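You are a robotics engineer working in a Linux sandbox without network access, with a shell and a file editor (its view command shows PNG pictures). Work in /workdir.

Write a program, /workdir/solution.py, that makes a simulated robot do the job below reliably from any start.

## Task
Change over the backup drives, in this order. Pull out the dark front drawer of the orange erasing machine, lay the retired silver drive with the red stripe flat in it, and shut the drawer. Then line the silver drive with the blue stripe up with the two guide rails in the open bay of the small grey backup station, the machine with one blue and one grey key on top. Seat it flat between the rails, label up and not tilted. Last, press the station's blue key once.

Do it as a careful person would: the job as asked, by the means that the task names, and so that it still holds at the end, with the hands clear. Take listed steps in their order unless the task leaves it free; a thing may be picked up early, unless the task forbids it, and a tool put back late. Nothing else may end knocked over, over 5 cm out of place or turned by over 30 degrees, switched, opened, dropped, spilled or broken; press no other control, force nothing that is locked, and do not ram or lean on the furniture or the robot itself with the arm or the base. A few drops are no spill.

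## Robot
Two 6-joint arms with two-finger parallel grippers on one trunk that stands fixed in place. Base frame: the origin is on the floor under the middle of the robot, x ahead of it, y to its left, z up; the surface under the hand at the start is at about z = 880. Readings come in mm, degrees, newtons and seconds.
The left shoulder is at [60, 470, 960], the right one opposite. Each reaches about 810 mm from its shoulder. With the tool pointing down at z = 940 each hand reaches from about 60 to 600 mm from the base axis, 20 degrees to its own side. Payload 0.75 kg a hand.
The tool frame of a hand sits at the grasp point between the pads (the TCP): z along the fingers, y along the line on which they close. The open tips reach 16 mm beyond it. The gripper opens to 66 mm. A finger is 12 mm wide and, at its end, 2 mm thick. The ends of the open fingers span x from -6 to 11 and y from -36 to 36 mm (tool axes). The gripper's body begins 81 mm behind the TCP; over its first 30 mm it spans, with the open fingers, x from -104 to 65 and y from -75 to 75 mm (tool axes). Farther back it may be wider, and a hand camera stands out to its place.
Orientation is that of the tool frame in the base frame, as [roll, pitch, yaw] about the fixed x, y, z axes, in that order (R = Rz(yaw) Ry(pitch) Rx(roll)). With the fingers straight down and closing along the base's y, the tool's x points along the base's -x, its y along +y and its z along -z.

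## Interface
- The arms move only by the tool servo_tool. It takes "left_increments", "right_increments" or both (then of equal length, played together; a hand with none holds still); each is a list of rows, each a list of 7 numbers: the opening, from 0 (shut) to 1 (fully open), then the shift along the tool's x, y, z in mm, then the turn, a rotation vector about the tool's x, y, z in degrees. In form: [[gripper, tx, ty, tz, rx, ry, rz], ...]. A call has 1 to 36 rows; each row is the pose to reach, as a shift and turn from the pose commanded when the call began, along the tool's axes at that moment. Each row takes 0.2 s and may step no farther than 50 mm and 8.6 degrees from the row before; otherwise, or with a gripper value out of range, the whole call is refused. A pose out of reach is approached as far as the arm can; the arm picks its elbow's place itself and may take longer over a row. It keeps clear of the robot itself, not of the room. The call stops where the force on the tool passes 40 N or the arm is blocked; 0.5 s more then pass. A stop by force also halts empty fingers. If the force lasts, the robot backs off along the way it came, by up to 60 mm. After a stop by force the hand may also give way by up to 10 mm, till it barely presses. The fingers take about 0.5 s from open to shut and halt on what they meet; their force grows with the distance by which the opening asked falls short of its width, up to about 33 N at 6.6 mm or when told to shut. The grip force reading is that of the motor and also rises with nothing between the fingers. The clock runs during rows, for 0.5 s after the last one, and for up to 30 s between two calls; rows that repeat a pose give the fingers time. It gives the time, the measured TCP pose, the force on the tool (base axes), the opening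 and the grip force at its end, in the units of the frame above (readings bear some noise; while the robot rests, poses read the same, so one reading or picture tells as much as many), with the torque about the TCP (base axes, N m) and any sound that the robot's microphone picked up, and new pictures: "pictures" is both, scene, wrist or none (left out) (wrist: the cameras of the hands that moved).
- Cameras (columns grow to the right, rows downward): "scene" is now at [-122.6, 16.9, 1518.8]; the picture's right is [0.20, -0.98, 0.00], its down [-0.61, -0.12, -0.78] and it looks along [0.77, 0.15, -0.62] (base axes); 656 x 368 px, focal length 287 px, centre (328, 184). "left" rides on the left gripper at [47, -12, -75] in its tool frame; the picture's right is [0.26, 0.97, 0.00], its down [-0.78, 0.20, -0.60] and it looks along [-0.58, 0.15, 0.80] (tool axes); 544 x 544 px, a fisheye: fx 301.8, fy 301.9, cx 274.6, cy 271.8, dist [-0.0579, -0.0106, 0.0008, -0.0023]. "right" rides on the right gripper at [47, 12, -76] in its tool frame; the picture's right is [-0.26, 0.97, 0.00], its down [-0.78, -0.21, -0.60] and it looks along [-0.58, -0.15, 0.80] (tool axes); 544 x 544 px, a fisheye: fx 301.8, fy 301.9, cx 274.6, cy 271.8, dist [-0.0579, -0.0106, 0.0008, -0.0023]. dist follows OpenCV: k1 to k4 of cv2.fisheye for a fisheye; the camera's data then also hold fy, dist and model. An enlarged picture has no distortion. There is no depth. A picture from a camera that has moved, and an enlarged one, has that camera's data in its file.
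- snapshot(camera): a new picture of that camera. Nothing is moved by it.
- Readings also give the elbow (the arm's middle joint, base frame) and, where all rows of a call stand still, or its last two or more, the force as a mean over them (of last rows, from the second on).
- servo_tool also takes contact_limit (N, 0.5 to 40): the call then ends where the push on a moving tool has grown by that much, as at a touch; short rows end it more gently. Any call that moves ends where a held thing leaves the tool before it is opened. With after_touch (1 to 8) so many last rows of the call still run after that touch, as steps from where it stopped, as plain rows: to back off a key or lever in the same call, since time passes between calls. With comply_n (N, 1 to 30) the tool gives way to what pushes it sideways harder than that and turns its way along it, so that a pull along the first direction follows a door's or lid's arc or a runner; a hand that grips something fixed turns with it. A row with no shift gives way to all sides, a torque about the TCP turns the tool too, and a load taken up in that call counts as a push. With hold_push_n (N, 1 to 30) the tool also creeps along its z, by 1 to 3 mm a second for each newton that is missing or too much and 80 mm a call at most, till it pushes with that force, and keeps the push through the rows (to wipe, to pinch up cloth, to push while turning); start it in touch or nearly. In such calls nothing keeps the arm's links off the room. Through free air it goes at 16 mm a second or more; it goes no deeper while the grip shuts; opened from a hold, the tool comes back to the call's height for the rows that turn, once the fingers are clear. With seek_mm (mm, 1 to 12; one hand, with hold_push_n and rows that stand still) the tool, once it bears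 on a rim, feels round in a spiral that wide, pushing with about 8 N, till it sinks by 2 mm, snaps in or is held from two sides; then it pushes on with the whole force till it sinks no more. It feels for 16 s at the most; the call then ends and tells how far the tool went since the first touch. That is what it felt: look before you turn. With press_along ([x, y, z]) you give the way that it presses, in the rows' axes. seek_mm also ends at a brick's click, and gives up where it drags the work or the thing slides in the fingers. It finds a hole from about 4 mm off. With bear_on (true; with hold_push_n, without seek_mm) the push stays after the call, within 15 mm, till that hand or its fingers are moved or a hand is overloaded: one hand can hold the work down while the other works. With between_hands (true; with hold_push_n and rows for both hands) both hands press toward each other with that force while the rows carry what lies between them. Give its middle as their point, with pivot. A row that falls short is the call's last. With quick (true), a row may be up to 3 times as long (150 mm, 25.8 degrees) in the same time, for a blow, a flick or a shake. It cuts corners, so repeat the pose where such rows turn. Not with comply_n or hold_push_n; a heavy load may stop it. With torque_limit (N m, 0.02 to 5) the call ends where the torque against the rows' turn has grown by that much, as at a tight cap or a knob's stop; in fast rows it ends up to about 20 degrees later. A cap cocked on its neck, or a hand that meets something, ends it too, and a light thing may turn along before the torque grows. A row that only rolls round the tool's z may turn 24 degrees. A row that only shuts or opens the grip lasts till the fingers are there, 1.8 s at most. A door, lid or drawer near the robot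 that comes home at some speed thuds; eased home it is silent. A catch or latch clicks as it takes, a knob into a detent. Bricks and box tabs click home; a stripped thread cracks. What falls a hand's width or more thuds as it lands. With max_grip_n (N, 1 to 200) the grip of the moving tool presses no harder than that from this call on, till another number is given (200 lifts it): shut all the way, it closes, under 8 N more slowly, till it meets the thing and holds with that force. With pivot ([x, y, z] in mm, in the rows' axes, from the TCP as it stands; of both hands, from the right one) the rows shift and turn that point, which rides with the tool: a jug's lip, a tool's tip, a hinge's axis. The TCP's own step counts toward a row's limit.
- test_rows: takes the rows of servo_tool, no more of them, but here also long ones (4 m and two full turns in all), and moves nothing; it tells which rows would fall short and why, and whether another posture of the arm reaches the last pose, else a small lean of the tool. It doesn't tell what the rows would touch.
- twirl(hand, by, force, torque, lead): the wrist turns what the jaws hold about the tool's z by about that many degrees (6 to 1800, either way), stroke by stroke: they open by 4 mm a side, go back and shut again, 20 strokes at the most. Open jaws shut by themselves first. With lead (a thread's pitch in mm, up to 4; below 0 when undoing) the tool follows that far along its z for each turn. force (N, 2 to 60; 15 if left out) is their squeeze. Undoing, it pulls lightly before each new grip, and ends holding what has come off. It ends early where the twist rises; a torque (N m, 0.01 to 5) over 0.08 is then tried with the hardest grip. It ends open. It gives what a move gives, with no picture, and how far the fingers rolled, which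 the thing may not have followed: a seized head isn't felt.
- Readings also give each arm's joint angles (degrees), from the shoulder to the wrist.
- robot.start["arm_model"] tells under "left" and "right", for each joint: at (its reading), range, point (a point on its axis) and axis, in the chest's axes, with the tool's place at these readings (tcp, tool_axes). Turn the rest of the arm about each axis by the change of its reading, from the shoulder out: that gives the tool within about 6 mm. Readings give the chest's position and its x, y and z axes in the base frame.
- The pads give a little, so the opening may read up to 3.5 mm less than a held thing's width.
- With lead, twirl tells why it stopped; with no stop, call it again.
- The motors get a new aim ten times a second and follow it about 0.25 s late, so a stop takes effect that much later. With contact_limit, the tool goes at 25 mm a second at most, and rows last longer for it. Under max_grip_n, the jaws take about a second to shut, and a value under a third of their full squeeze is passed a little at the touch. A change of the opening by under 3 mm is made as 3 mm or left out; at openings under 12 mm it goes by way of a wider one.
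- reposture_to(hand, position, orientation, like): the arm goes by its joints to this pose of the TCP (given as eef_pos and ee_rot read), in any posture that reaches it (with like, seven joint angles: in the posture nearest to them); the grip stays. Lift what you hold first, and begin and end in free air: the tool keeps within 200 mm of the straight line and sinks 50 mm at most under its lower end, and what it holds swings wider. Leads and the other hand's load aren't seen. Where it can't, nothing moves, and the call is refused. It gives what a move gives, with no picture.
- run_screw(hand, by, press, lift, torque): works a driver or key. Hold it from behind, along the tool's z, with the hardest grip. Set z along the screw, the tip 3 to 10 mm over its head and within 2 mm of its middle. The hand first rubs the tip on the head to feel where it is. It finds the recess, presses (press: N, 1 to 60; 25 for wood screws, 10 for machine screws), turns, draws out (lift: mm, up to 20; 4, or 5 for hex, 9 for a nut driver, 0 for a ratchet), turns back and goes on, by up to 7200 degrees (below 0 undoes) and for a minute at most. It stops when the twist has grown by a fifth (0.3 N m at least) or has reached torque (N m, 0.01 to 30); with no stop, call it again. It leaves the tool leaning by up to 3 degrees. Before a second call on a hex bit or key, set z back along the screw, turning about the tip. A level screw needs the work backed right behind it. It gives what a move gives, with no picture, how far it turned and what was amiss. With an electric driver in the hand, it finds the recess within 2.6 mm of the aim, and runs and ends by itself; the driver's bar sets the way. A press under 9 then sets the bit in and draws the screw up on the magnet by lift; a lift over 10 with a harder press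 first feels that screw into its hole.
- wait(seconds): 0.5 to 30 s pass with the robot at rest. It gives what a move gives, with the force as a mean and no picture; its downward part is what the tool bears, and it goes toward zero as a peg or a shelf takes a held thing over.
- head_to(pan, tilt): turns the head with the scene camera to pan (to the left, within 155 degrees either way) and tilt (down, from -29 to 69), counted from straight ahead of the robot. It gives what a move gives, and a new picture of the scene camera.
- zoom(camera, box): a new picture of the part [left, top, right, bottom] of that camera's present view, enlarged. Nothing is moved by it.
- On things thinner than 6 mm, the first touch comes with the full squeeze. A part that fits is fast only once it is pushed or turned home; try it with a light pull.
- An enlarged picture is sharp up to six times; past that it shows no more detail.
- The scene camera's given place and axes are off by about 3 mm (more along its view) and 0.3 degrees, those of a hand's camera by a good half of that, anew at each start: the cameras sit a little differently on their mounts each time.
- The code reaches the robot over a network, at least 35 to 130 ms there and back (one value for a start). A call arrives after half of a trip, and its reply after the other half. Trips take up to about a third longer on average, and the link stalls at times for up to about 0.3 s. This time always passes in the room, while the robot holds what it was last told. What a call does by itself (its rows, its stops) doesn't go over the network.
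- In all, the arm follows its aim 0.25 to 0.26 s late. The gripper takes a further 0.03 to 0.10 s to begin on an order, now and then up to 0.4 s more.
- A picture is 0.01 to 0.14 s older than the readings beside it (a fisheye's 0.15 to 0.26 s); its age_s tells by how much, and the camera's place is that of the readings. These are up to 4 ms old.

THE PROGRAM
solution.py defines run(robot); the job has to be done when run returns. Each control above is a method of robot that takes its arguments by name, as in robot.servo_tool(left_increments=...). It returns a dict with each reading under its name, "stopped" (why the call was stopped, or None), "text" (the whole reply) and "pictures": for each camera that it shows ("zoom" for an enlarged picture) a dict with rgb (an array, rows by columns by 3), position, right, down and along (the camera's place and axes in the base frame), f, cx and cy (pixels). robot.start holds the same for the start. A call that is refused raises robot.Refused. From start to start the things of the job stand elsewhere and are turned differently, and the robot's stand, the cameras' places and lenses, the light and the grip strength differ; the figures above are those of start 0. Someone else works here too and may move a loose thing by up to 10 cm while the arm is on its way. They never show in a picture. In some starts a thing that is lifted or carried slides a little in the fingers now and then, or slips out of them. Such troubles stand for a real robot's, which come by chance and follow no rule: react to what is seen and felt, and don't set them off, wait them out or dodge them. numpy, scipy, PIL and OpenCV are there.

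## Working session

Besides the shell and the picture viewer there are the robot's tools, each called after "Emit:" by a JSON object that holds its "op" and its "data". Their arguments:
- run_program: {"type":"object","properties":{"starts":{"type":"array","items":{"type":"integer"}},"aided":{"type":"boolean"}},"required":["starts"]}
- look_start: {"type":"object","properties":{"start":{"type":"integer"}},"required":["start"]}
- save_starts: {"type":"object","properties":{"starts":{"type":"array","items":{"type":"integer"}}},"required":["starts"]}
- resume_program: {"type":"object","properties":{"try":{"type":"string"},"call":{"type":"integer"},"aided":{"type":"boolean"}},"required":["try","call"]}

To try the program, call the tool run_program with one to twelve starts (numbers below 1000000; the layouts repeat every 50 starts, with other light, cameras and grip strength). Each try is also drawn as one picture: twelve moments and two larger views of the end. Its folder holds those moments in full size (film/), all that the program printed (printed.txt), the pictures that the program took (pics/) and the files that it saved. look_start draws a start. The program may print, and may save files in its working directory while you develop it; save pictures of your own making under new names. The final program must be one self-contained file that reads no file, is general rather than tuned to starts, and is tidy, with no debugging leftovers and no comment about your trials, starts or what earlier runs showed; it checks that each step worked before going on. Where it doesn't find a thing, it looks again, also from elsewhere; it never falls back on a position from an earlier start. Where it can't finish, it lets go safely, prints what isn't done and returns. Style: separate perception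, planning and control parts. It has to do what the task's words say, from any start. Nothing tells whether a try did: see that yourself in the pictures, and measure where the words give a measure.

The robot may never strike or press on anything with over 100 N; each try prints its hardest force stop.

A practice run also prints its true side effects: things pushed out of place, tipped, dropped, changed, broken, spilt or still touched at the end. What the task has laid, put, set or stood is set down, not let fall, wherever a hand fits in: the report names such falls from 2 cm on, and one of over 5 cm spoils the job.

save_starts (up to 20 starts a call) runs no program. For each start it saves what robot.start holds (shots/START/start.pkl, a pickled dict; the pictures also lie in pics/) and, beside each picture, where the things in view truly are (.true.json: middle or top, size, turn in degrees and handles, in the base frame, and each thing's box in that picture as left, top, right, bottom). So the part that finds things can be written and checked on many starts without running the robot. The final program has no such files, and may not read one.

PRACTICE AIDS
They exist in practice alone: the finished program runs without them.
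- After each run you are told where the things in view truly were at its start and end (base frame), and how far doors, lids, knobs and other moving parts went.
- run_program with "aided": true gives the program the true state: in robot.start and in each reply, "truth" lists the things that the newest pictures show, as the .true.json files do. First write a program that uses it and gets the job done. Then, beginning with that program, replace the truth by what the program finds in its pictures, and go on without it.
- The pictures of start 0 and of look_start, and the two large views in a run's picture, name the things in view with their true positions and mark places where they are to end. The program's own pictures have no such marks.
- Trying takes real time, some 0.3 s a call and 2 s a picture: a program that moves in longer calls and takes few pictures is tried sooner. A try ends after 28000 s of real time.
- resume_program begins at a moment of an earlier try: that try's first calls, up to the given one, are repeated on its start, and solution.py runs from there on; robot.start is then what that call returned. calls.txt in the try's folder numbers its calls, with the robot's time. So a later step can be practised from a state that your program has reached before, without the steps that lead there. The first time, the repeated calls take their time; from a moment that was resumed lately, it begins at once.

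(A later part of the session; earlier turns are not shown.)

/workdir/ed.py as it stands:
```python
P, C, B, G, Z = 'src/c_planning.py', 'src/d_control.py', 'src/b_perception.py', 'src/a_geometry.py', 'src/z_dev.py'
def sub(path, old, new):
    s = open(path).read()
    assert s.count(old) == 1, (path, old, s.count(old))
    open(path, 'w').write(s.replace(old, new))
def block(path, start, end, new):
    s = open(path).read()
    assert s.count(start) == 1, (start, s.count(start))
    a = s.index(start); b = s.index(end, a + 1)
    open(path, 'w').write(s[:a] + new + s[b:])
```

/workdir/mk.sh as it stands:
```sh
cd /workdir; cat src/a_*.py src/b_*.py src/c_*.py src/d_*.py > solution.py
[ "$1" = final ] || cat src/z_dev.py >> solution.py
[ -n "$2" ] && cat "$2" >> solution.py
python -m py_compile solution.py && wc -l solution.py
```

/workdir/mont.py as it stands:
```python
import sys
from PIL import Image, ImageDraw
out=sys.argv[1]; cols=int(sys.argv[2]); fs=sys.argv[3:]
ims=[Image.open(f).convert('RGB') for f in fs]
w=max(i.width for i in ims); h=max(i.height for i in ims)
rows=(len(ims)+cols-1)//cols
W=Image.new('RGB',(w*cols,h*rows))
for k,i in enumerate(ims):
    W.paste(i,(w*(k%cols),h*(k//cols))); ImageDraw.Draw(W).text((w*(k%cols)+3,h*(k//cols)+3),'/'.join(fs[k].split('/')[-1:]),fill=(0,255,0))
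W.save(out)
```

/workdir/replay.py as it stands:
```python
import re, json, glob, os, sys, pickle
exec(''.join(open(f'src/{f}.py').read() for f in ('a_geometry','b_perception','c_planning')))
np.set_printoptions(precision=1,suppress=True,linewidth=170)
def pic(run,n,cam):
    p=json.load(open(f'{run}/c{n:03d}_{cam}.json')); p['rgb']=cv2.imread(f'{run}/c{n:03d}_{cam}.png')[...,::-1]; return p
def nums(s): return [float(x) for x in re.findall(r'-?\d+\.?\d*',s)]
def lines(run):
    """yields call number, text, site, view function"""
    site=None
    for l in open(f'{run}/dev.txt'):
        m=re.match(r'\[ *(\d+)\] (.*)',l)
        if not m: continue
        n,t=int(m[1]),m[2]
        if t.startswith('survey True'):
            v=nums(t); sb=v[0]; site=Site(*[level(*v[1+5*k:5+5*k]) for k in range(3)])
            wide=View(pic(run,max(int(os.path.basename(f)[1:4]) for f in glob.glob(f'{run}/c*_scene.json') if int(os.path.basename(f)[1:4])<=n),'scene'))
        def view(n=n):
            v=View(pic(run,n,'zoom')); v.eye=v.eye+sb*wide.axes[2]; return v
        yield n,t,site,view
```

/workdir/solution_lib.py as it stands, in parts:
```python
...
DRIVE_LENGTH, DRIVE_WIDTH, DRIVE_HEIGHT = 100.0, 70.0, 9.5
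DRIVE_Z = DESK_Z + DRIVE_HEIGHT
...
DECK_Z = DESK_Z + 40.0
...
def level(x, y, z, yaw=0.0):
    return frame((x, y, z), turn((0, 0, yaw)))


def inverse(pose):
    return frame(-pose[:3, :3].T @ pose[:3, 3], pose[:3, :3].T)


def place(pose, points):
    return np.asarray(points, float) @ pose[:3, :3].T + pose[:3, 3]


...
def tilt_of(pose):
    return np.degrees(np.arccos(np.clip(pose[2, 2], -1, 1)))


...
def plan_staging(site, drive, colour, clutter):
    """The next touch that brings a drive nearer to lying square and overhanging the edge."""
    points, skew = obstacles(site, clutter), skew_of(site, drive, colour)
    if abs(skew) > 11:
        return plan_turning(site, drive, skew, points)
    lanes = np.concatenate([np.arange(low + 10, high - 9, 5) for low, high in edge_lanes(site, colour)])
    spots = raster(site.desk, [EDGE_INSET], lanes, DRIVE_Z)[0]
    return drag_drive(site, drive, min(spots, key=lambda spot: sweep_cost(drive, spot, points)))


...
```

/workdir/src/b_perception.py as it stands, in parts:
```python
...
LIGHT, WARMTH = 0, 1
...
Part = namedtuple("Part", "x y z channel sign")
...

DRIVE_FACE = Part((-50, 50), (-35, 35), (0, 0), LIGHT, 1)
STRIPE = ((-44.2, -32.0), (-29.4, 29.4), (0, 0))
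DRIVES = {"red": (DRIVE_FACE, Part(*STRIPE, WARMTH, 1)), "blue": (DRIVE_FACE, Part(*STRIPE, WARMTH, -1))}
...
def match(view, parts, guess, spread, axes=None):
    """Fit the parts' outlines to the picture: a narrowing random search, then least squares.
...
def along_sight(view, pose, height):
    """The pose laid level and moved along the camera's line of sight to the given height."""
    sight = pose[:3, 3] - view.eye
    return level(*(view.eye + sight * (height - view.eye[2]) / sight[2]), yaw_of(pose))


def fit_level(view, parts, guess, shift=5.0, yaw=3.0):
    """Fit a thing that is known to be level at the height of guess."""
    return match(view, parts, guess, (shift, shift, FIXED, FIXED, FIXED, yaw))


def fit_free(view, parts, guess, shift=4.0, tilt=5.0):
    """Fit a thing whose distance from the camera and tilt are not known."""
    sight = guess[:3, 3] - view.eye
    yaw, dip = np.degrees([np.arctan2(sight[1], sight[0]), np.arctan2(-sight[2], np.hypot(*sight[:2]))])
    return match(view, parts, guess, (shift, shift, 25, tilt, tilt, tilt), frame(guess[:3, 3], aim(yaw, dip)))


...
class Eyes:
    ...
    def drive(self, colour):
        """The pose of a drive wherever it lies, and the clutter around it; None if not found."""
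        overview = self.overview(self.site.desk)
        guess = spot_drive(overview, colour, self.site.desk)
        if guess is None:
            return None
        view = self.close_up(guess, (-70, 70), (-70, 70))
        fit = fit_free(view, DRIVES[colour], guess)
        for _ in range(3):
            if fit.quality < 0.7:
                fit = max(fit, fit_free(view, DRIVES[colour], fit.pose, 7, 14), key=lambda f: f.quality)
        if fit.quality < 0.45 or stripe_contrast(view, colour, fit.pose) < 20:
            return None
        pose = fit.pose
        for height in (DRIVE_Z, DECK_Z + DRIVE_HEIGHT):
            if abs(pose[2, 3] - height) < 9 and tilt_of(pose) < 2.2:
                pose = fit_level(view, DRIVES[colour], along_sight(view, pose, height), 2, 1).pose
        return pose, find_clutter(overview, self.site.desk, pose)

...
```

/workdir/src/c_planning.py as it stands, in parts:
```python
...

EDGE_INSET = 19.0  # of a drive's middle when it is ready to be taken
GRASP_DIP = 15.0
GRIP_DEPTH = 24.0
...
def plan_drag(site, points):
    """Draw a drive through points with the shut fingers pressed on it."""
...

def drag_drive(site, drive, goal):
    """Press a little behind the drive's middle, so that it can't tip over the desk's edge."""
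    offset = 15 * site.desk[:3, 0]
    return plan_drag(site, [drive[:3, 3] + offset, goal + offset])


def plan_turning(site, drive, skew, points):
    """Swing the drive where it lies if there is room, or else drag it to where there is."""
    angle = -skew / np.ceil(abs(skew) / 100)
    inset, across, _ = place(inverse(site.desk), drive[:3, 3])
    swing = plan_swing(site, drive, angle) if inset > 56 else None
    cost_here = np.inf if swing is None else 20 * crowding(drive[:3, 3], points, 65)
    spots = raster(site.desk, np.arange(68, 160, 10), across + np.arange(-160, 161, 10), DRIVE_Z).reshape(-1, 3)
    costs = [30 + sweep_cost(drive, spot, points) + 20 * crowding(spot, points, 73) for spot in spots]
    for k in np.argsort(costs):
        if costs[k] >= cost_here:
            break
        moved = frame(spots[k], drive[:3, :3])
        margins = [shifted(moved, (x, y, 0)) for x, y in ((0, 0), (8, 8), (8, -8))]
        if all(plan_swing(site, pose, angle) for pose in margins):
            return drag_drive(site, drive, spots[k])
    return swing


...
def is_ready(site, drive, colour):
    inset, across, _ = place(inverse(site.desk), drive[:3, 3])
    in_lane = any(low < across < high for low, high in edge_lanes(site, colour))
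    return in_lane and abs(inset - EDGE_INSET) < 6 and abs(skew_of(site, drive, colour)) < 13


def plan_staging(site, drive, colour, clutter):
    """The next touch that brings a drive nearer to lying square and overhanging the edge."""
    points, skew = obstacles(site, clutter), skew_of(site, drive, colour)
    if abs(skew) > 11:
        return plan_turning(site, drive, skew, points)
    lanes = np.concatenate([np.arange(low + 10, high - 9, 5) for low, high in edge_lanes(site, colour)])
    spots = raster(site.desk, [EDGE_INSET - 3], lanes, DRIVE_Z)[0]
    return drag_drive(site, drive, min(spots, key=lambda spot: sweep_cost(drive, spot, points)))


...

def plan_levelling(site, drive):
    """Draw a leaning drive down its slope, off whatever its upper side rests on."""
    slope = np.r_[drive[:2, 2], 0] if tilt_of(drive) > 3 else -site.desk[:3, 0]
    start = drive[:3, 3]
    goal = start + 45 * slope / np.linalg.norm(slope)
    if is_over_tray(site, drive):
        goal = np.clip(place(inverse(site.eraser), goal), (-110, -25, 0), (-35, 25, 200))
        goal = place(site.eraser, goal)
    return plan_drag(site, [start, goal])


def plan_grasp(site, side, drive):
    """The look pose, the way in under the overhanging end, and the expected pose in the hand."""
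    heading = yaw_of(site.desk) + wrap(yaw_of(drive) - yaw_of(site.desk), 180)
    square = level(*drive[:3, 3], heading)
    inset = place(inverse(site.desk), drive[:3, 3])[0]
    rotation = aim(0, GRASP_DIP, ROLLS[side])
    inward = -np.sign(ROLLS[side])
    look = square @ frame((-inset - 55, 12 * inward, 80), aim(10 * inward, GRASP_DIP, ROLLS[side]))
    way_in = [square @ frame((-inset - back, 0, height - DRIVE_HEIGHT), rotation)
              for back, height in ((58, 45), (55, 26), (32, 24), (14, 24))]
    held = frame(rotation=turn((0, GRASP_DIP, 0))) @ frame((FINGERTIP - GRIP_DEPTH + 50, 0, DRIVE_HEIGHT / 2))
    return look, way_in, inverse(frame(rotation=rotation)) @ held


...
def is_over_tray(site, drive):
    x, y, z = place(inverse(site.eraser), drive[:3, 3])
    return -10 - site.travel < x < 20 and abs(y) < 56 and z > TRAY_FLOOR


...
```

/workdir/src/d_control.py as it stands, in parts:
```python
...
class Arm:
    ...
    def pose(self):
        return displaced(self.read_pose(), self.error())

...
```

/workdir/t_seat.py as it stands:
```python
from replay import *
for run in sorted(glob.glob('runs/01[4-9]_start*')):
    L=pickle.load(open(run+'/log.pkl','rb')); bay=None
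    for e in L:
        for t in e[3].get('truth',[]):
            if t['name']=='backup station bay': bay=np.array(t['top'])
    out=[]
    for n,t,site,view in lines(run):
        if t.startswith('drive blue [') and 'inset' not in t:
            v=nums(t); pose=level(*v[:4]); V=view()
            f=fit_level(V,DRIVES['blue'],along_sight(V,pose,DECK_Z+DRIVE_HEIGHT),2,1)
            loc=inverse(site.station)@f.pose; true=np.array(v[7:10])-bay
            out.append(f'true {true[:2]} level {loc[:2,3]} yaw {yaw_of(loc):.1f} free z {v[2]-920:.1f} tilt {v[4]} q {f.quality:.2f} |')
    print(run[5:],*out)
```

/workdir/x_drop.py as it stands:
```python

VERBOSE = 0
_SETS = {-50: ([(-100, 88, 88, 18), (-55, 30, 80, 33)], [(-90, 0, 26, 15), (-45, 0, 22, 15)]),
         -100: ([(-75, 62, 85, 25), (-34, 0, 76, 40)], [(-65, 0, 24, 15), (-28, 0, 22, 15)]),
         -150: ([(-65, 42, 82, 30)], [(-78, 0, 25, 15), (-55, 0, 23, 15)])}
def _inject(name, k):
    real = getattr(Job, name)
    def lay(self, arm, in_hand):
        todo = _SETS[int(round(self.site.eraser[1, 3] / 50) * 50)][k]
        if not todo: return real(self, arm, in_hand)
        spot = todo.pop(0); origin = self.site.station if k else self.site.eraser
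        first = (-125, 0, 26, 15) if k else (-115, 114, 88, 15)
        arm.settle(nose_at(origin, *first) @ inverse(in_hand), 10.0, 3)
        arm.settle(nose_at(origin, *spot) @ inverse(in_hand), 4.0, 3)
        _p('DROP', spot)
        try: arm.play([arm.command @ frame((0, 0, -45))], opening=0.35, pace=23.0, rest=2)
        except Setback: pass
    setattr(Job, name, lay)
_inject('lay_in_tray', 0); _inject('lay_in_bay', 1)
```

View /workdir/tmp/m1.png

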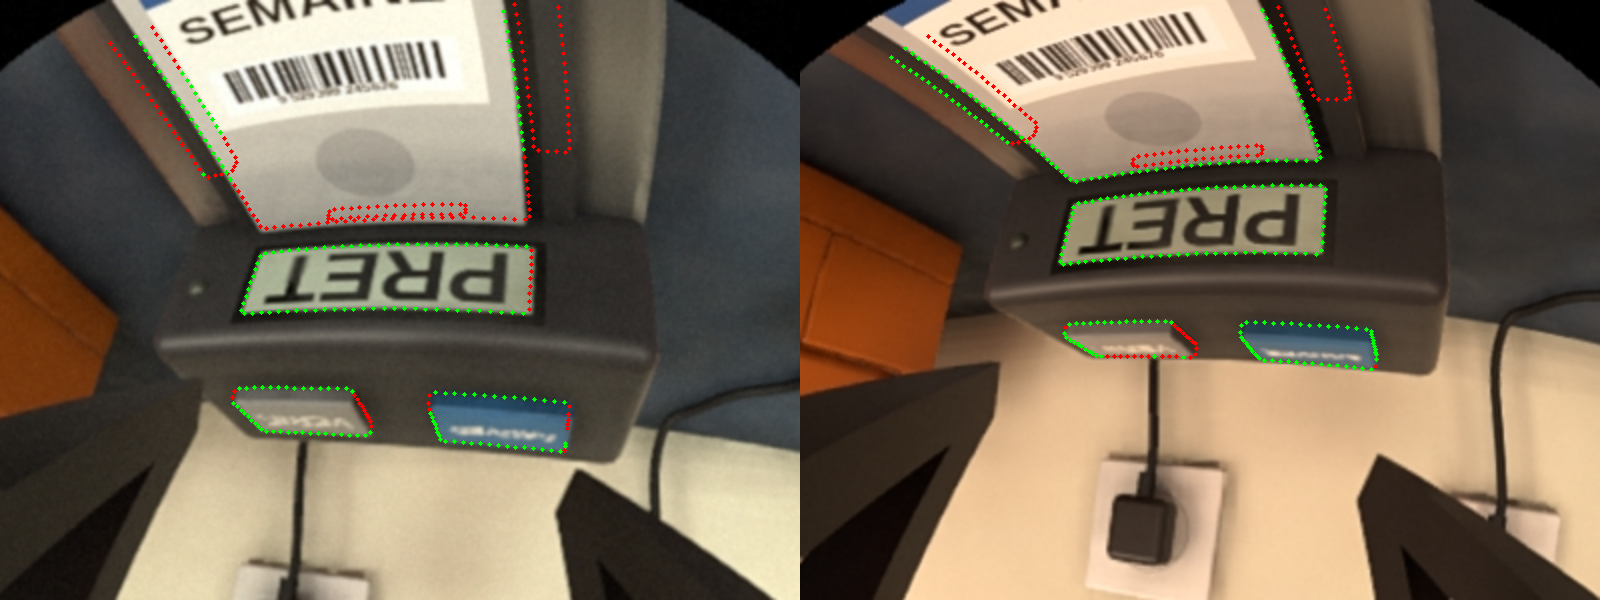

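```bash
cd /workdir && head -32 runs/018_start117/dev.txt | cut -c1-170; cat lg.py; ls runs/018_start117 | head -60 | tr '\n' ' '
```

```text
[ 10] knob_travel 0.0 q 0.89 0.80 0.0
[ 10] survey True setback 0.9 [198.4   0.  880. ] yaw 0.1 tilt 0.0 [462.7 -56.  880. ] yaw 0.3 tilt 0.0 [571.6 242.6 920. ] yaw 0.1 tilt 0.0
[ 11] knob_travel 0.0 q 0.89 0.80 0.0
[ 11] drawer_gap -0.03589617268625034 q 0.47 0.47 0.0
[ 13] drive red [290.6 127.8 889.5] yaw 150.9 tilt 0.0 q 1.00 1.00 true [294.0, 135.0, 885.0] 151 0 inset 92.4
[ 13] touch ('left', 'swing', array([313.6, 156.3, 902.7]), array([-18.2,   2.9,   0. ]), 37)
[ 15] sight left True q 1.00 1.00 err [ -9.2 -12.7   0.   -3.3   1.5   7.7] left [-1.3 -0.7 -0.4 -0.  -0.3  0.5]
[ 18] hover miss [0.5 1.4 7.2 0.2 0.1 0.1] lead [ 1.  -0.6 -0.1] F [-0.2, -1.7, 6.6]
[ 24] knob_travel 0.0 q 1.00 1.00 0.0
[ 24] drawer_gap -0.03882144647803898 q 0.47 0.47 0.0
[ 26] drive red [264.9  40.7 889.5] yaw 148.9 tilt 0.0 q 1.00 1.00 true [268.0, 47.0, 885.0] 149 0 inset 66.6
[ 26] touch ('left', 'swing', array([288.9,  68.4, 902.7]), array([-19.2,   3.7,   0. ]), 39)
[ 28] sight left True q 1.00 1.00 err [-10.2 -12.4  -0.3  -3.    1.3   7.6] left [-0.1 -0.6 -0.3 -0.1 -0.3  0.3]
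[ 31] hover miss [ 0.6  0.2  7.3  0.2 -0.1  0.2] lead [ 0.9 -0.3  1.6] F [-2.4, 4.5, 3.0]
[ 37] knob_travel 0.0 q 1.00 1.00 0.0
[ 37] drawer_gap -0.026895685563033567 q 0.47 0.47 0.0
[ 39] drive red [266.1  43.6 889.5] yaw 177.5 tilt 0.0 q 1.00 1.00 true [269.0, 50.0, 885.0] 177 0 inset 67.7
[ 39] touch ('left', 'drag', array([280.9,  43.9, 906. ]), array([-51.7,   6. ,   0. ]), 0)
[ 41] sight left True q 1.00 0.99 err [ -7.8 -14.6   1.2  -3.3   1.9   7.7] left [ 0.3 -1.5 -0.5  0.  -0.5  0.2]
[ 44] hover miss [ 1.   1.3  8.1 -0.2 -0.3  0. ] lead [ 0.6 -1.1  0.6] F [1.4, -0.8, 6.7]
[ 50] knob_travel 0.0 q 1.00 0.99 0.0
[ 50] drawer_gap -0.03341282569374471 q 0.46 0.46 0.0
[ 52] drive red [216.9  51.6 885.8] yaw 178.1 tilt 6.1 q 1.00 1.00 true [218.0, 58.0, 885.0] 178 6 inset 18.6
[ 52] touch ('left', 'drag', array([216.8,  51.8, 902.3]), array([-44.9,   2.9,   0. ]), 0)
[ 54] sight left True q 1.00 0.97 err [ -7.3 -14.6  -2.2  -3.1   1.7   7.7] left [ 0.7 -1.8 -2.7 -0.1 -0.7  0.1]
[ 57] hover miss [ 0.9  1.   8.8  0.  -0.5  0. ] lead [-1.4 -1.5  0.9] F [1.2, -1.3, 6.2]
[ 63] knob_travel 0.0 q 1.00 0.97 0.0
[ 63] drawer_gap -0.03382383892648022 q 0.47 0.47 0.0
[ 65] drive red [178.3  44.5 868.2] yaw -179.8 tilt 40.6 q 1.00 1.00 true [182.0, 51.0, 869.0] -180 40 inset -20.0
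[ 65] touch ('left', 'drag', array([178.2,  44.8, 884.7]), array([-45. ,   0.2,   0. ]), 0)
[ 67] sight left True q 1.00 0.95 err [ -7.2 -14.7  -2.6  -2.7   1.1   7.9] left [ 0.7 -2.1 -2.3 -0.1 -1.2  0.2]
[ 70] hover miss [ 0.6  0.4  6.8  0.1 -0.2  0.1] lead [0.7 0.1 0.7] F [-0.1, -1.3, 6.8]
import pickle,sys,numpy as np
from scipy.spatial.transform import Rotation as R
np.set_printoptions(precision=1,suppress=True,linewidth=200)
d,a,b=sys.argv[1],int(sys.argv[2]),int(sys.argv[3])
import glob
d=glob.glob(f'runs/{d}*')[0]
L=pickle.load(open(d+'/log.pkl','rb'))
last=None
for n,name,k,r in L:
    if name!='state':
        last=(n,name,k,r)
        if a<=n<=b and name!='servo_tool': print(n,name)
        continue
    if a<=n<=b:
        s=k; rr=last[3]
        e=lambda M:R.from_matrix(M[:3,:3]).as_euler('xyz',True)
        rows=len(last[2].get(s+'_increments',[]))
        print(n,s[0],f'{rows:2d}','t%.0f'%rr['clock'],'pose',r['pose'][:3,3],e(r['pose']),'lead',r['cmd'][:3,3]-r['read'][:3,3],R.from_matrix(r['cmd'][:3,:3]@r['read'][:3,:3].T).as_rotvec(True),'F',np.array(rr[s+'_wrist_force']),'gap',rr[s+'_finger_gap'])
c007_scene.json c007_scene.png c008_zoom.json c008_zoom.png c009_zoom.json c009_zoom.png c010_zoom.json c010_zoom.png c011_zoom.json c011_zoom.png c012_zoom.json c012_zoom.png c013_zoom.json c013_zoom.png c015_left.json c015_left.png c024_zoom.json c024_zoom.png c025_zoom.json c025_zoom.png c026_zoom.json c026_zoom.png c028_left.json c028_left.png c037_zoom.json c037_zoom.png c038_zoom.json c038_zoom.png c039_zoom.json c039_zoom.png c041_left.json c041_left.png c050_zoom.json c050_zoom.png c051_zoom.json c051_zoom.png c052_zoom.json c052_zoom.png c054_left.json c054_left.png c063_zoom.json c063_zoom.png c064_zoom.json c064_zoom.png c065_zoom.json c065_zoom.png c067_left.json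 c067_left.png c076_zoom.json c076_zoom.png c077_zoom.json c077_zoom.png c078_zoom.json c078_zoom.png c079_scene.json c079_scene.png c080_zoom.json c080_zoom.png c081_zoom.json c081_zoom.png 
```

```bash
cd /workdir && r=runs/018_start117; python mont.py tmp/m1.png 2 $r/c052_zoom.png $r/c065_zoom.png $r/c054_left.png $r/c067_left.png; python lg.py 018_start117 44 49; grep -h "drive .* inset" runs/01[4-7]*/dev.txt | awk '$NF<40' | sed 's/.*tilt \([0-9.]*\).*true \[\([0-9.]*\).*\] \(.*\) inset\(.*\)/\2 \3 \4;/' | sort -u | tr '\n' ' '
```

```text
44 l  1 t68 pose [281.9  45.2 914.1] [179.8  15.3 114.8] lead [ 0.6 -1.1  0.6] [-0.2 -0.2  0.1] F [ 1.4 -0.8  6.7] gap 0.0
45 l 12 t71 pose [283.3  43.8 905.9] [179.8  15.8 114.7] lead [-0.7  0.5  8.8] [0.3 0.  0.2] F [ 2.7 -3.  10.9] gap 0.0
46 l  7 t73 pose [237.7  50.4 906.1] [179.5  15.8 115. ] lead [-7.6  0.7  8.5] [ 0.3  0.6 -0.1] F [ 10.8 -13.1  11.3] gap 0.0
47 l  3 t74 pose [228.9  54.6 956.2] [179.9  12.5 114.6] lead [ 0.3 -3.8 19.4] [-2.6 -1.  -0.1] F [ 0.6 -0.7 -9. ] gap 0.0
48 l 11 t77 pose [ 266.2  405.9 1120.2] [-177.8    0.3 -173.8] lead [-0.8  3.2  4.3] [-0.4 -1.7  0.4] F [ 2.4 -1.1 -7.7] gap 65.6
49 reposture_to
220.0 -5 0  19.0; 221.0 -1 0  20.3; 221.0 0 0  20.5; 221.0 1 0  20.1; 221.0 1 0  20.3; 221.0 3 0  19.6; 222.0 -1 0  21.1; 222.0 -7 0  21.8; 222.0 177 0  21.1; 223.0 -180 0  22.0; 223.0 0 0  21.7; 223.0 2 0  22.0; 223.0 3 0  22.0; 224.0 -176 0  22.9; 224.0 -177 0  23.1; 224.0 0 0  22.8; 224.0 1 0  22.8; 224.0 11 0  22.5; 224.0 179 0  23.2; 225.0 -171 0  24.1; 225.0 -171 0  24.2; 225.0 -180 0  23.8; 225.0 -2 0  23.6; 225.0 -3 0  23.6; 225.0 -3 0  23.9; 226.0 -177 0  24.4; 226.0 -178 0  25.2; 226.0 -178 0  25.3; 226.0 0 0  24.9; 226.0 173 0  24.8; 226.0 175 0  25.0; 226.0 2 0  24.7; 226.0 3 0  24.8; 227.0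 -178 0  25.6; 227.0 -178 0  26.2; 227.0 172 0  25.4; 227.0 179 0  25.5; 227.0 179 0  25.7; 227.0 2 0  25.9; 228.0 -178 0  26.6; 270.0 2 0  19.4; 271.0 1 0  19.4; 274.0 -178 0  23.2; 275.0 10 0  24.3; 275.0 3 0  24.3; 276.0 -177 0  24.5; 
```

View /workdir/tmp/m1.png

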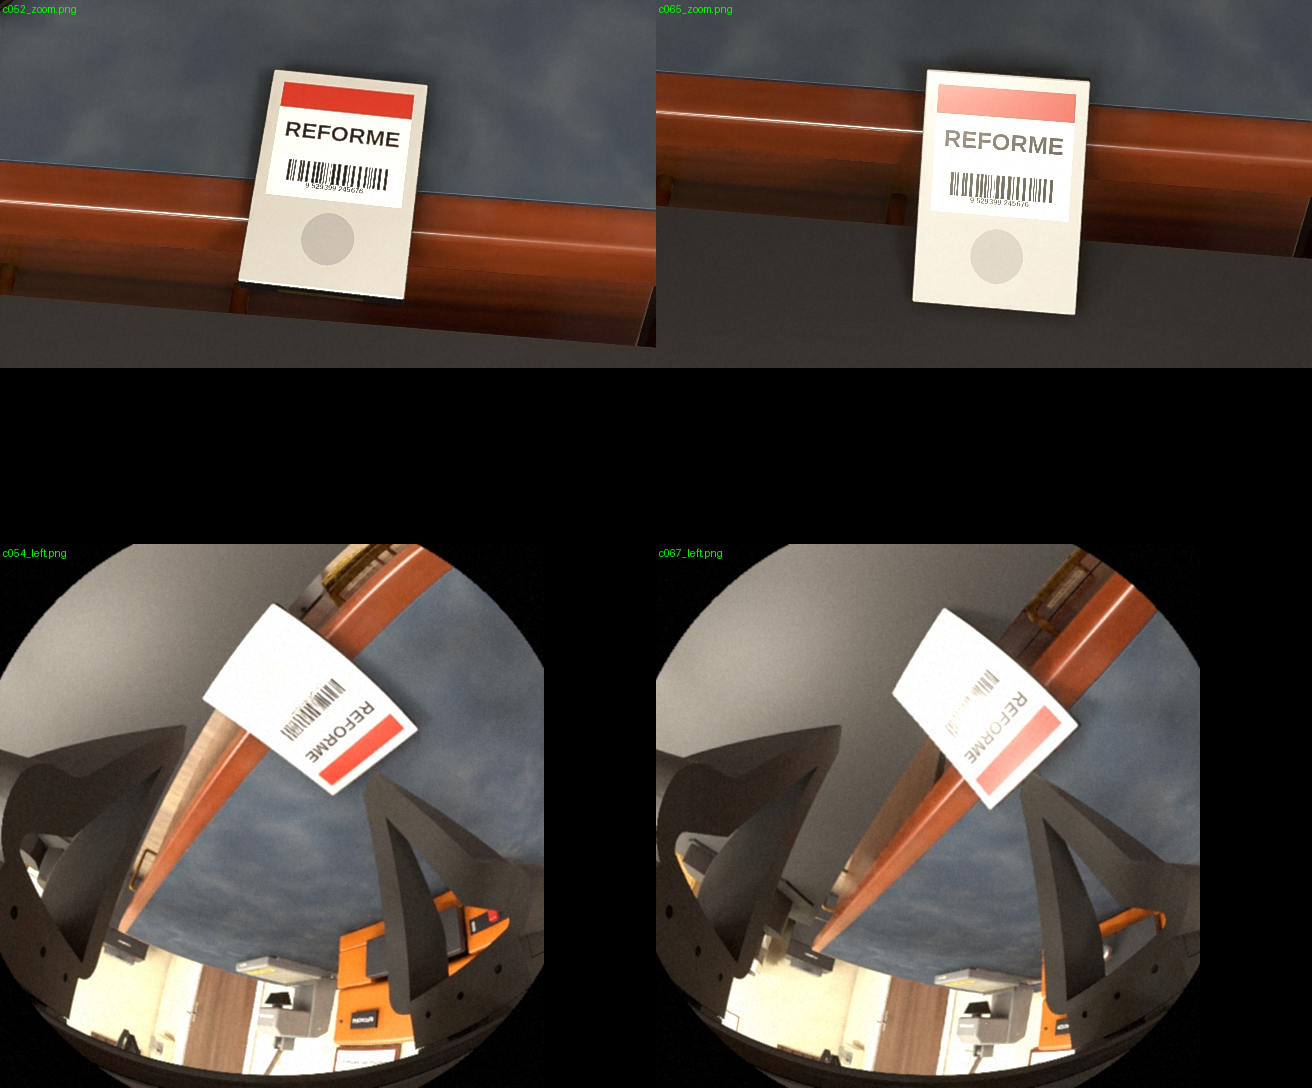

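```bash
cd /workdir && python mont.py tmp/m1.png 2 runs/018_start114/c080_zoom.png runs/018_start55/c086_zoom.png; for r in runs/017_start{2,54,56,59,60,61,62,64,67,69}; do grep -B6 -A3 -h picked $r/dev.txt | grep -e inset -e held | sed 's/.*inset/inset/; s/.*change \(\[[^]]*\]\).*/\1/' | tr '\n' ' '; echo; done; grep -h "held red" runs/017*/dev.txt | cut -c1-150 | head -4; python lg.py 017_start60 50 85 | grep ' r ' | tail -22 | cut -c1-150
```

```text
[ 2.7  0.8 -2.9 -0.  -1.7  0.3] [ 4.7  0.5 -2.6  0.3  0.5  0.6] 
[ 0.9  2.4 -4.6 -0.1 -0.2  0.4] [ 1.7  0.5 -3.1  0.1 -0.2 -0.1] 
[ 1.9 -2.  -4.4 -0.5 -1.2 -0. ] [ 2.2  1.4 -2.   0.1 -0.3  1.1] 
[ 4.1 -0.4 -3.8 -0.1 -0.8 -0.3] [ 5.7  0.6 -2.  -0.1 -0.7  0.4] 
[ 1.   0.3 -3.5  0.1 -1.5 -0.1] [-0.5  0.2 -2.5  0.3 -0.4 -0.2] 
[ 2.5  0.3 -0.5 -0.5 -0.7  0.2] [-0.4  1.2 -1.4  0.2  0.2  0.4] 
[ 4.   0.2 -2.6 -0.3 -0.4 -0.3] [ 2.8  0.2 -2.2  0.4 -0.1  1.1] 
[ 4.2 -2.  -2.8 -0.7 -1.1  0.2] [ 3.2  2.6 -2.8  0.4 -0.  -0.3] 
[ 2.9  0.5 -1.   0.2 -1.2  0.3] [-2.  -0.8 -1.6  0.7  0.3 -0.3] 
[ 3.5 -2.9 -2.6 -0.2 -0.8  0.1] [ 7.9 -0.2 -3.   0.6  1.2  0.5] [230] SETBACK the left arm was stopped: stopped in row 10 (left hand): the held thing left the tool; the commanded pose is now the measured one [ 0.3  1.5 -0.9  0.6  0.4  0.2] 
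[ 72] held red q 0.91 0.91 change [ 2.7  0.8 -2.9 -0.  -1.7  0.3] nose [-219.1  162.7   48.6] [ -1.5 -13.1 180. ] true [344.0, 14.0, 924.0] -180 13
[ 57] held red q 0.71 0.71 change [ 0.9  2.4 -4.6 -0.1 -0.2  0.4] nose [-127.8  172.2   23.5] [ 1.8 15.   0.6] true [289.0, 22.0, 923.0] 0 15
[ 85] held red q 0.90 0.90 change [ 0.9  0.3 -3.2 -0.4 -1.1  0.1] nose [-222.3  116.7   47. ] [  -1.9  -14.4 -179.5] true [292.0, -33.0, 920.0] -180 1
[ 72] held red q 0.92 0.92 change [ 1.9 -2.  -4.4 -0.5 -1.2 -0. ] nose [-222.5  152.2   42. ] [ -1.3 -14.2 179.9] true [291.0, 2.0, 916.0] -180 14
63 r  2 t94 pose [166.7  13.1 905.3] [-105.2    0.6  -87.2] lead [1.2 0.3 3.7] [ 0.4 -0.1  0.5] F [-1.1  4.2  4.4] gap 65.9
64 r  1 t95 pose [168.5   9.5 898.9] [-105.    -0.6  -86.3] lead [0.3 0.8 8.7] [ 1.  -0.1  0.2] F [-1.8  9.1  0.8] gap 65.9
65 r  1 t96 pose [168.6   9.1 898.6] [-105.    -0.8  -86.2] lead [-0.6  1.6 14.1] [ 1.8 -0.1 -0.2] F [-0.3  6.9 -4.1] gap 65.9
66 r  2 t97 pose [184.4   8.  899.6] [-104.7   -0.9  -87.2] lead [ 0.8  4.6 18.5] [2.7 0.2 0.3] F [-1.2 -0.3 -3.8] gap 65.9
67 r  1 t98 pose [184.7  11.5 899.6] [-104.9   -0.3  -86.4] lead [ 1.5  4.  22.9] [3.  0.3 0.1] F [-3.1 15.  -8.9] gap 65.9
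68 r  1 t98 pose [186.7  12.5 904. ] [-105.1    0.4  -86.5] lead [ 0.5  2.3 23. ] [ 2.6  0.2 -0. ] F [-4.1 18.5 -8.6] gap 65.9
69 r  1 t99 pose [186.6  11.9 904.9] [-105.2    0.4  -86.5] lead [-0.6  1.4 22. ] [ 2.3 -0.  -0.1] F [-2.2 16.9 -8.7] gap 65.9
70 r 13 t103 pose [186.7  11.3 905.9] [-105.1    0.2  -86.5] lead [-0.6  2.  21. ] [ 2.5  0.1 -0.1] F [-1.9 16.1 -1.3] gap 9.0
71 r  3 t104 pose [186.9   9.3 929.5] [-105.2   -0.8  -86.7] lead [-0.7  3.8 27.8] [ 3.5 -0.1 -0. ] F [  1.8  -1.1 -10.8] gap 8.6
72 r  6 t106 pose [248.5  15.6 941.2] [-105.5    2.8  -90.1] lead [3.  2.2 7. ] [ 0.7 -0.5  0.3] F [-1.6 -9.1  3.3] gap 8.6
74 r  6 t108 pose [261.8  16.6 978.7] [-106.2   -2.8  -89.3] lead [ 1.1  0.9 29.9] [ 3.4 -0.3 -0.2] F [ 0.3 -1.  -9.8] gap 8.6
75 r  2 t110 pose [ 261.4   16.2 1000.3] [-106.5   -0.5  -89.9] lead [-0.6  0.3 30.8] [ 3.9 -0.5 -0.1] F [  1.8  -1.  -11.1] gap 8.6
76 r 17 t114 pose [ 367.6 -141.  1037.7] [-131.6    1.7  -89.1] lead [ 0.  -3.9 16.9] [ 2.1 -0.9  0.1] F [ 6.9 17.6  0.1] gap 8.6
77 r  4 t115 pose [ 367.1 -148.3 1015. ] [-131.1    2.   -89.5] lead [0.6 1.3 1.8] [ 0.1 -0.4  0.1] F [0.3 0.8 5.9] gap 8.6
78 r  2 t116 pose [ 367.7 -145.3  995.8] [-131.8   -0.4  -89.6] lead [0.8 3.4 6. ] [ 0.4 -0.6  0.1] F [-5.  -8.7 -0.3] gap 8.6
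79 r  1 t117 pose [ 367.5 -144.1  998.3] [-131.7   -0.6  -89.6] lead [1.1 3.8 8. ] [ 0.9 -0.9  0.1] F [ -4.7 -12.8  -3.5] gap 8.6
80 r  2 t118 pose [ 384.3 -143.2  990.1] [-131.7   -0.3  -89.9] lead [4.6 3.6 8. ] [ 1.1 -1.1  0.3] F [ -7.9 -11.5  -2.6] gap 8.6
81 r  1 t119 pose [ 388.7 -142.4  991.5] [-131.2    0.1  -89.4] lead [3.7 2.4 6.7] [ 0.9 -0.8  0. ] F [-6.1 -6.8  0.4] gap 8.6
82 r  1 t119 pose [ 391.6 -142.4  988.3] [-131.2    0.2  -89.5] lead [1.8 1.4 4.6] [ 0.6 -0.5 -0. ] F [-4.6 -4.5  2.3] gap 8.6
83 r 12 t122 pose [ 393.8 -145.3  955.6] [-151.9    0.5  -89.4] lead [2.4 2.  5.4] [ 0.7 -0.5 -0. ] F [ -9.9 -13.1  -2.7] gap 65.9
84 r  1 t123 pose [ 393.5 -143.9  957.6] [-152.    -0.   -89.6] lead [1.6 3.6 5.4] [ 0.7 -0.5 -0.1] F [ -8.5 -13.5  -3.3] gap 65.9
85 r  3 t124 pose [ 390.  -141.   957.4] [-152.     0.   -89.5] lead [-1.9  2.3  7.6] [ 0.7 -0.5 -0.2] F [ 4.5 -0.1  2.5] gap 65.9
```

View /workdir/tmp/m1.png

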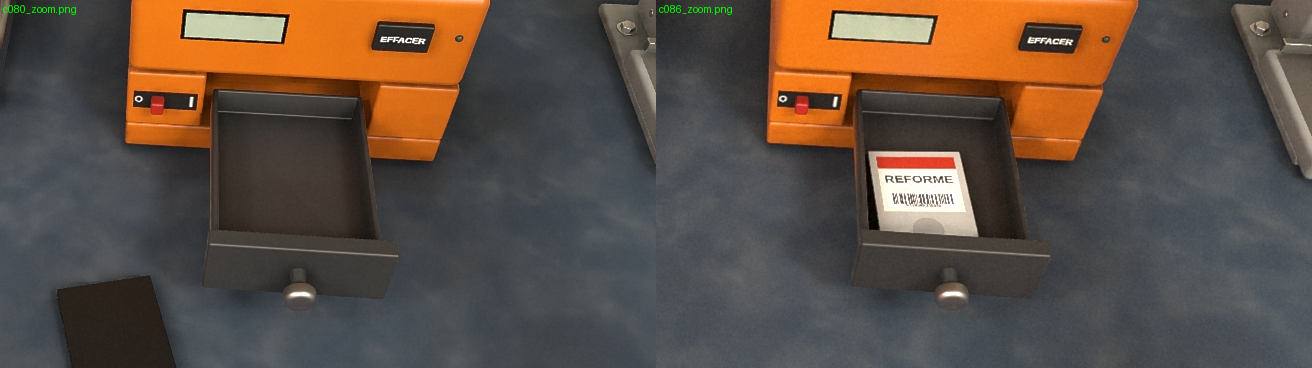

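```bash
cd /workdir && cat > t_flat.py <<'EOF'
from replay import *
R=[];seen=set()
for run in sorted(glob.glob('runs/01[7-9]_start*')):
    for n,t,site,view in lines(run):
        m=re.match(r'drive (\w+) \[.*true \[(.*?)\] (\S+) (\S+) ',t)
        if not m or (run,m[2],m[3]) in seen: continue
        seen.add((run,m[2],m[3]))
        v=nums(t); V=view(); c=m[1]
        fit=fit_free(V,DRIVES[c],along_sight(V,level(*v[:4]),DRIVE_Z+15))
        h=min((DRIVE_Z,DECK_Z+DRIVE_HEIGHT),key=lambda z:abs(z-fit.pose[2,3]))
        flat=fit_level(V,DRIVES[c],along_sight(V,fit.pose,h),2,1)
        R.append((round(flat.quality/fit.quality,2),round(fit.quality,2),round(tilt_of(fit.pose),1),round(fit.pose[2,3]-h,1),'true tilt',m[4],run[5:],n))
for r in sorted(R)[:18]: print(*r)
print(len(R),'min q',sorted(r[1] for r in R)[:8])
EOF
time python t_flat.py
```

```text
0.36 0.99 4.9 -1.6 true tilt 5 017_start59 199
0.38 0.97 5.0 -0.9 true tilt 5 017_start54 175
0.64 1.0 6.1 -3.7 true tilt 6 018_start117 52
0.76 0.53 9.4 -18.0 true tilt 40 018_start117 65
0.86 0.85 0.6 -3.3 true tilt 0 017_start61 181
0.86 0.86 0.8 -2.3 true tilt 0 017_start61 115
0.86 1.0 0.1 -4.2 true tilt 0 017_start64 124
0.86 1.0 0.2 -5.7 true tilt 0 017_start59 155
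0.86 1.0 0.2 -5.4 true tilt 0 017_start59 39
0.86 1.0 0.2 -4.3 true tilt 0 017_start54 26
0.86 1.0 0.3 -4.1 true tilt 0 017_start64 136
0.86 1.0 0.3 -3.6 true tilt 0 017_start56 138
0.86 1.0 0.4 -5.1 true tilt 0 017_start59 130
0.86 1.0 0.4 -5.0 true tilt 0 017_start59 13
0.86 1.0 0.4 -4.1 true tilt 0 017_start64 148
0.86 1.0 0.4 -3.5 true tilt 0 017_start56 126
0.88 0.86 0.8 -1.9 true tilt 0 017_start61 139
0.88 0.97 0.2 -3.7 true tilt 0 017_start60 137
126 min q [np.float64(0.53), np.float64(0.81), np.float64(0.82), np.float64(0.85), np.float64(0.85), np.float64(0.85), np.float64(0.86), np.float64(0.86)]
real	1m15.357s
user	1m10.399s
sys	0m1.242s
```

```bash
cd /workdir && python - <<'EOF'
from ed import *
sub(B, 'DRIVE_FACE = Part((-50, 50), (-35, 35), (0, 0), LIGHT, 1)', 'DRIVE_FACE = Part((-49.75, 49.75), (-34.75, 34.75), (0, 0), LIGHT, 1)')
block(B, '        pose = fit.pose\n        for height in', '        return pose, find_clutter', '''        height = min((DRIVE_Z, DECK_Z + DRIVE_HEIGHT), key=lambda z: abs(z - fit.pose[2, 3]))
        flat = fit_level(view, DRIVES[colour], along_sight(view, fit.pose, height), 2, 1)
        is_flat = flat.quality > 0.82 * fit.quality or (tilt_of(fit.pose) < 2 and abs(fit.pose[2, 3] - height) < 7)
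        pose = flat.pose if is_flat else fit.pose
''')
sub(P, 'EDGE_INSET = 19.0', 'EDGE_INSET = 24.0')
block(P, 'def drag_drive(', 'def plan_turning', '''def drag_drive(site, drive, goal):
    """Press a little behind the drive's middle, so that it can't tip over the desk's edge."""
    start, way = drive[:3, 3] + 15 * site.desk[:3, 0], goal - drive[:3, 3]
    return plan_drag(site, [start, start + way * (1 + ARM_LAG / max(np.linalg.norm(way), ARM_LAG))])


''')
sub(P, 'GRASP_DIP = 15.0', 'ARM_LAG = 3.5  # by which a drag ends short of its command\nGRASP_DIP = 15.0')
sub(P, '[EDGE_INSET - 3]', '[EDGE_INSET]')
sub(P, 'abs(inset - EDGE_INSET) < 6', 'abs(inset - EDGE_INSET) < 6.5')
block(P, 'def plan_levelling(', 'def plan_grasp(', '''def plan_levelling(site, drive):
    """Draw a leaning drive down its slope, off whatever it rests on, but never off the desk."""
    slope = np.r_[drive[:2, 2], 0] if tilt_of(drive) > 3 else -site.desk[:3, 0]
    start = drive[:3, 3]
    goal = start + 45 * slope / np.linalg.norm(slope)
    if is_over_tray(site, drive):
        goal = np.clip(place(inverse(site.eraser), goal), (-110, -25, 0), (-35, 25, 200))
        return plan_drag(site, [start, place(site.eraser, goal)])
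    if place(inverse(site.desk), goal)[0] < 40:
        return drag_drive(site, drive, start + 30 * site.desk[:3, 0])
    return plan_drag(site, [start, goal])


''')
sub(P, '''    square = level(*drive[:3, 3], heading)
''', '''    square = level(*drive[:2, 3], DRIVE_Z, heading)
''')
EOF
sed -i "s/01\[4-9\]/01[57]/" t_seat.py; python t_seat.py | sed 's/.*| true/true/' | grep true | cut -c1-90; python t_flat.py | head -9; python - <<'EOF'
from replay import *
for n,t,site,view in lines('runs/018_start55'):
    if n in (88,101) and t.startswith('drive'):
        v=nums(t); V=view(); fit=fit_free(V,DRIVES['red'],level(*v[:4])); flat=fit_level(V,DRIVES['red'],along_sight(V,fit.pose,929.5),2,1); print(fit.quality,flat.quality,tilt_of(fit.pose),flat.pose[:3,3])
EOF
```

```text
true [ 0. -2.] level [ 1.3 -1.7] yaw 0.1 free z 5.6 tilt 0.1 q 0.97 |
true [ 1. -2.] level [ 2.2 -2.2] yaw -0.1 free z 7.2 tilt 0.2 q 0.95 |
true [ 0. -2.] level [ 1.5 -2. ] yaw 0.0 free z 5.6 tilt 0.0 q 1.00 |
true [ 0. -1.] level [ 1.1 -1.7] yaw 0.1 free z 7.1 tilt 0.1 q 0.98 |
true [-1. -1.] level [ 0.9 -1.1] yaw 0.2 free z 7.8 tilt 0.4 q 0.90 |
true [ 1. -2.] level [ 1.7 -2.2] yaw 0.0 free z 6.3 tilt 0.3 q 0.95 |
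true [-1. -1.] level [-0.1 -0.9] yaw 0.2 free z 7.5 tilt 0.1 q 0.97 |
true [-1. -1.] level [ 0.4 -1.3] yaw 0.4 free z 5.9 tilt 0.2 q 1.00 |
true [ 1. -2.] level [ 2.2 -2.2] yaw -0.0 free z 5.6 tilt 0.2 q 0.97 |
true [ 0. -2.] level [ 0.8 -1.9] yaw -0.0 free z 5.6 tilt 0.2 q 1.00 |
true [ 0. -1.] level [ 1.1 -1.2] yaw 0.4 free z 7.0 tilt 0.2 q 0.86 |
true [ 0. -2.] level [ 1.7 -2.1] yaw -0.0 free z 6.5 tilt 0.6 q 0.82 |
true [ 1. -2.] level [ 2. -2.] yaw 0.0 free z 6.8 tilt 0.2 q 0.98 |
true [-4. -2.] level [-3.1 -2. ] yaw -0.0 free z 5.3 tilt 0.2 q 0.98 |
true [ 1. -2.] level [ 2.3 -2.2] yaw 0.0 free z 7.4 tilt 0.6 q 0.89 |
true [ 1. -2.] level [ 2.5 -2. ] yaw 0.1 free z 6.3 tilt 0.6 q 0.79 |
0.45 0.9 4.8 1.8 true tilt 5 017_start59 199
0.47 0.87 4.9 2.7 true tilt 5 017_start54 175
0.71 1.0 5.7 0.3 true tilt 6 018_start117 52
0.72 0.53 8.4 -13.2 true tilt 40 018_start117 65
0.88 0.86 1.1 1.8 true tilt 0 017_start61 115
0.9 0.85 0.9 0.9 true tilt 0 017_start69 300
0.91 0.85 0.8 0.3 true tilt 0 017_start61 181
0.91 0.86 1.1 2.4 true tilt 0 017_start69 214
0.92 0.85 1.1 1.7 true tilt 0 017_start61 139
0.8247422680412371 0.7731958762886598 2.597763211726447 [ 368.5 -135.9  929.5]
0.8144329896907216 0.7731958762886598 5.076810971889188 [ 366.  -136.7  929.5]
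```

```bash
cd /workdir && sed -i 's/EDGE_INSET = 24.0/EDGE_INSET = 23.5/; s/abs(inset - EDGE_INSET) < 6.5/abs(inset - EDGE_INSET) < 5/' src/c_planning.py && sed -i 's/flat.quality > 0.82/flat.quality > 0.8/' src/b_perception.py && python - <<'EOF'
from ed import *
block('x_drop.py', '_SETS = ', 'def _inject', '''_SETS = {-50: ([(-105, 100, 88, 16)], [(-90, 0, 26, 15), (-45, 0, 22, 15)]),
         -100: ([(-45, 32, 78, 35)], [(-65, 0, 24, 15), (-28, 0, 22, 15)]),
         -150: ([(-85, 20, 84, 24)], [(-78, 0, 25, 15), (-55, 0, 23, 15)])}
''')
EOF
sh mk.sh dev x_drop.py
```

```text
1345 solution.py
```

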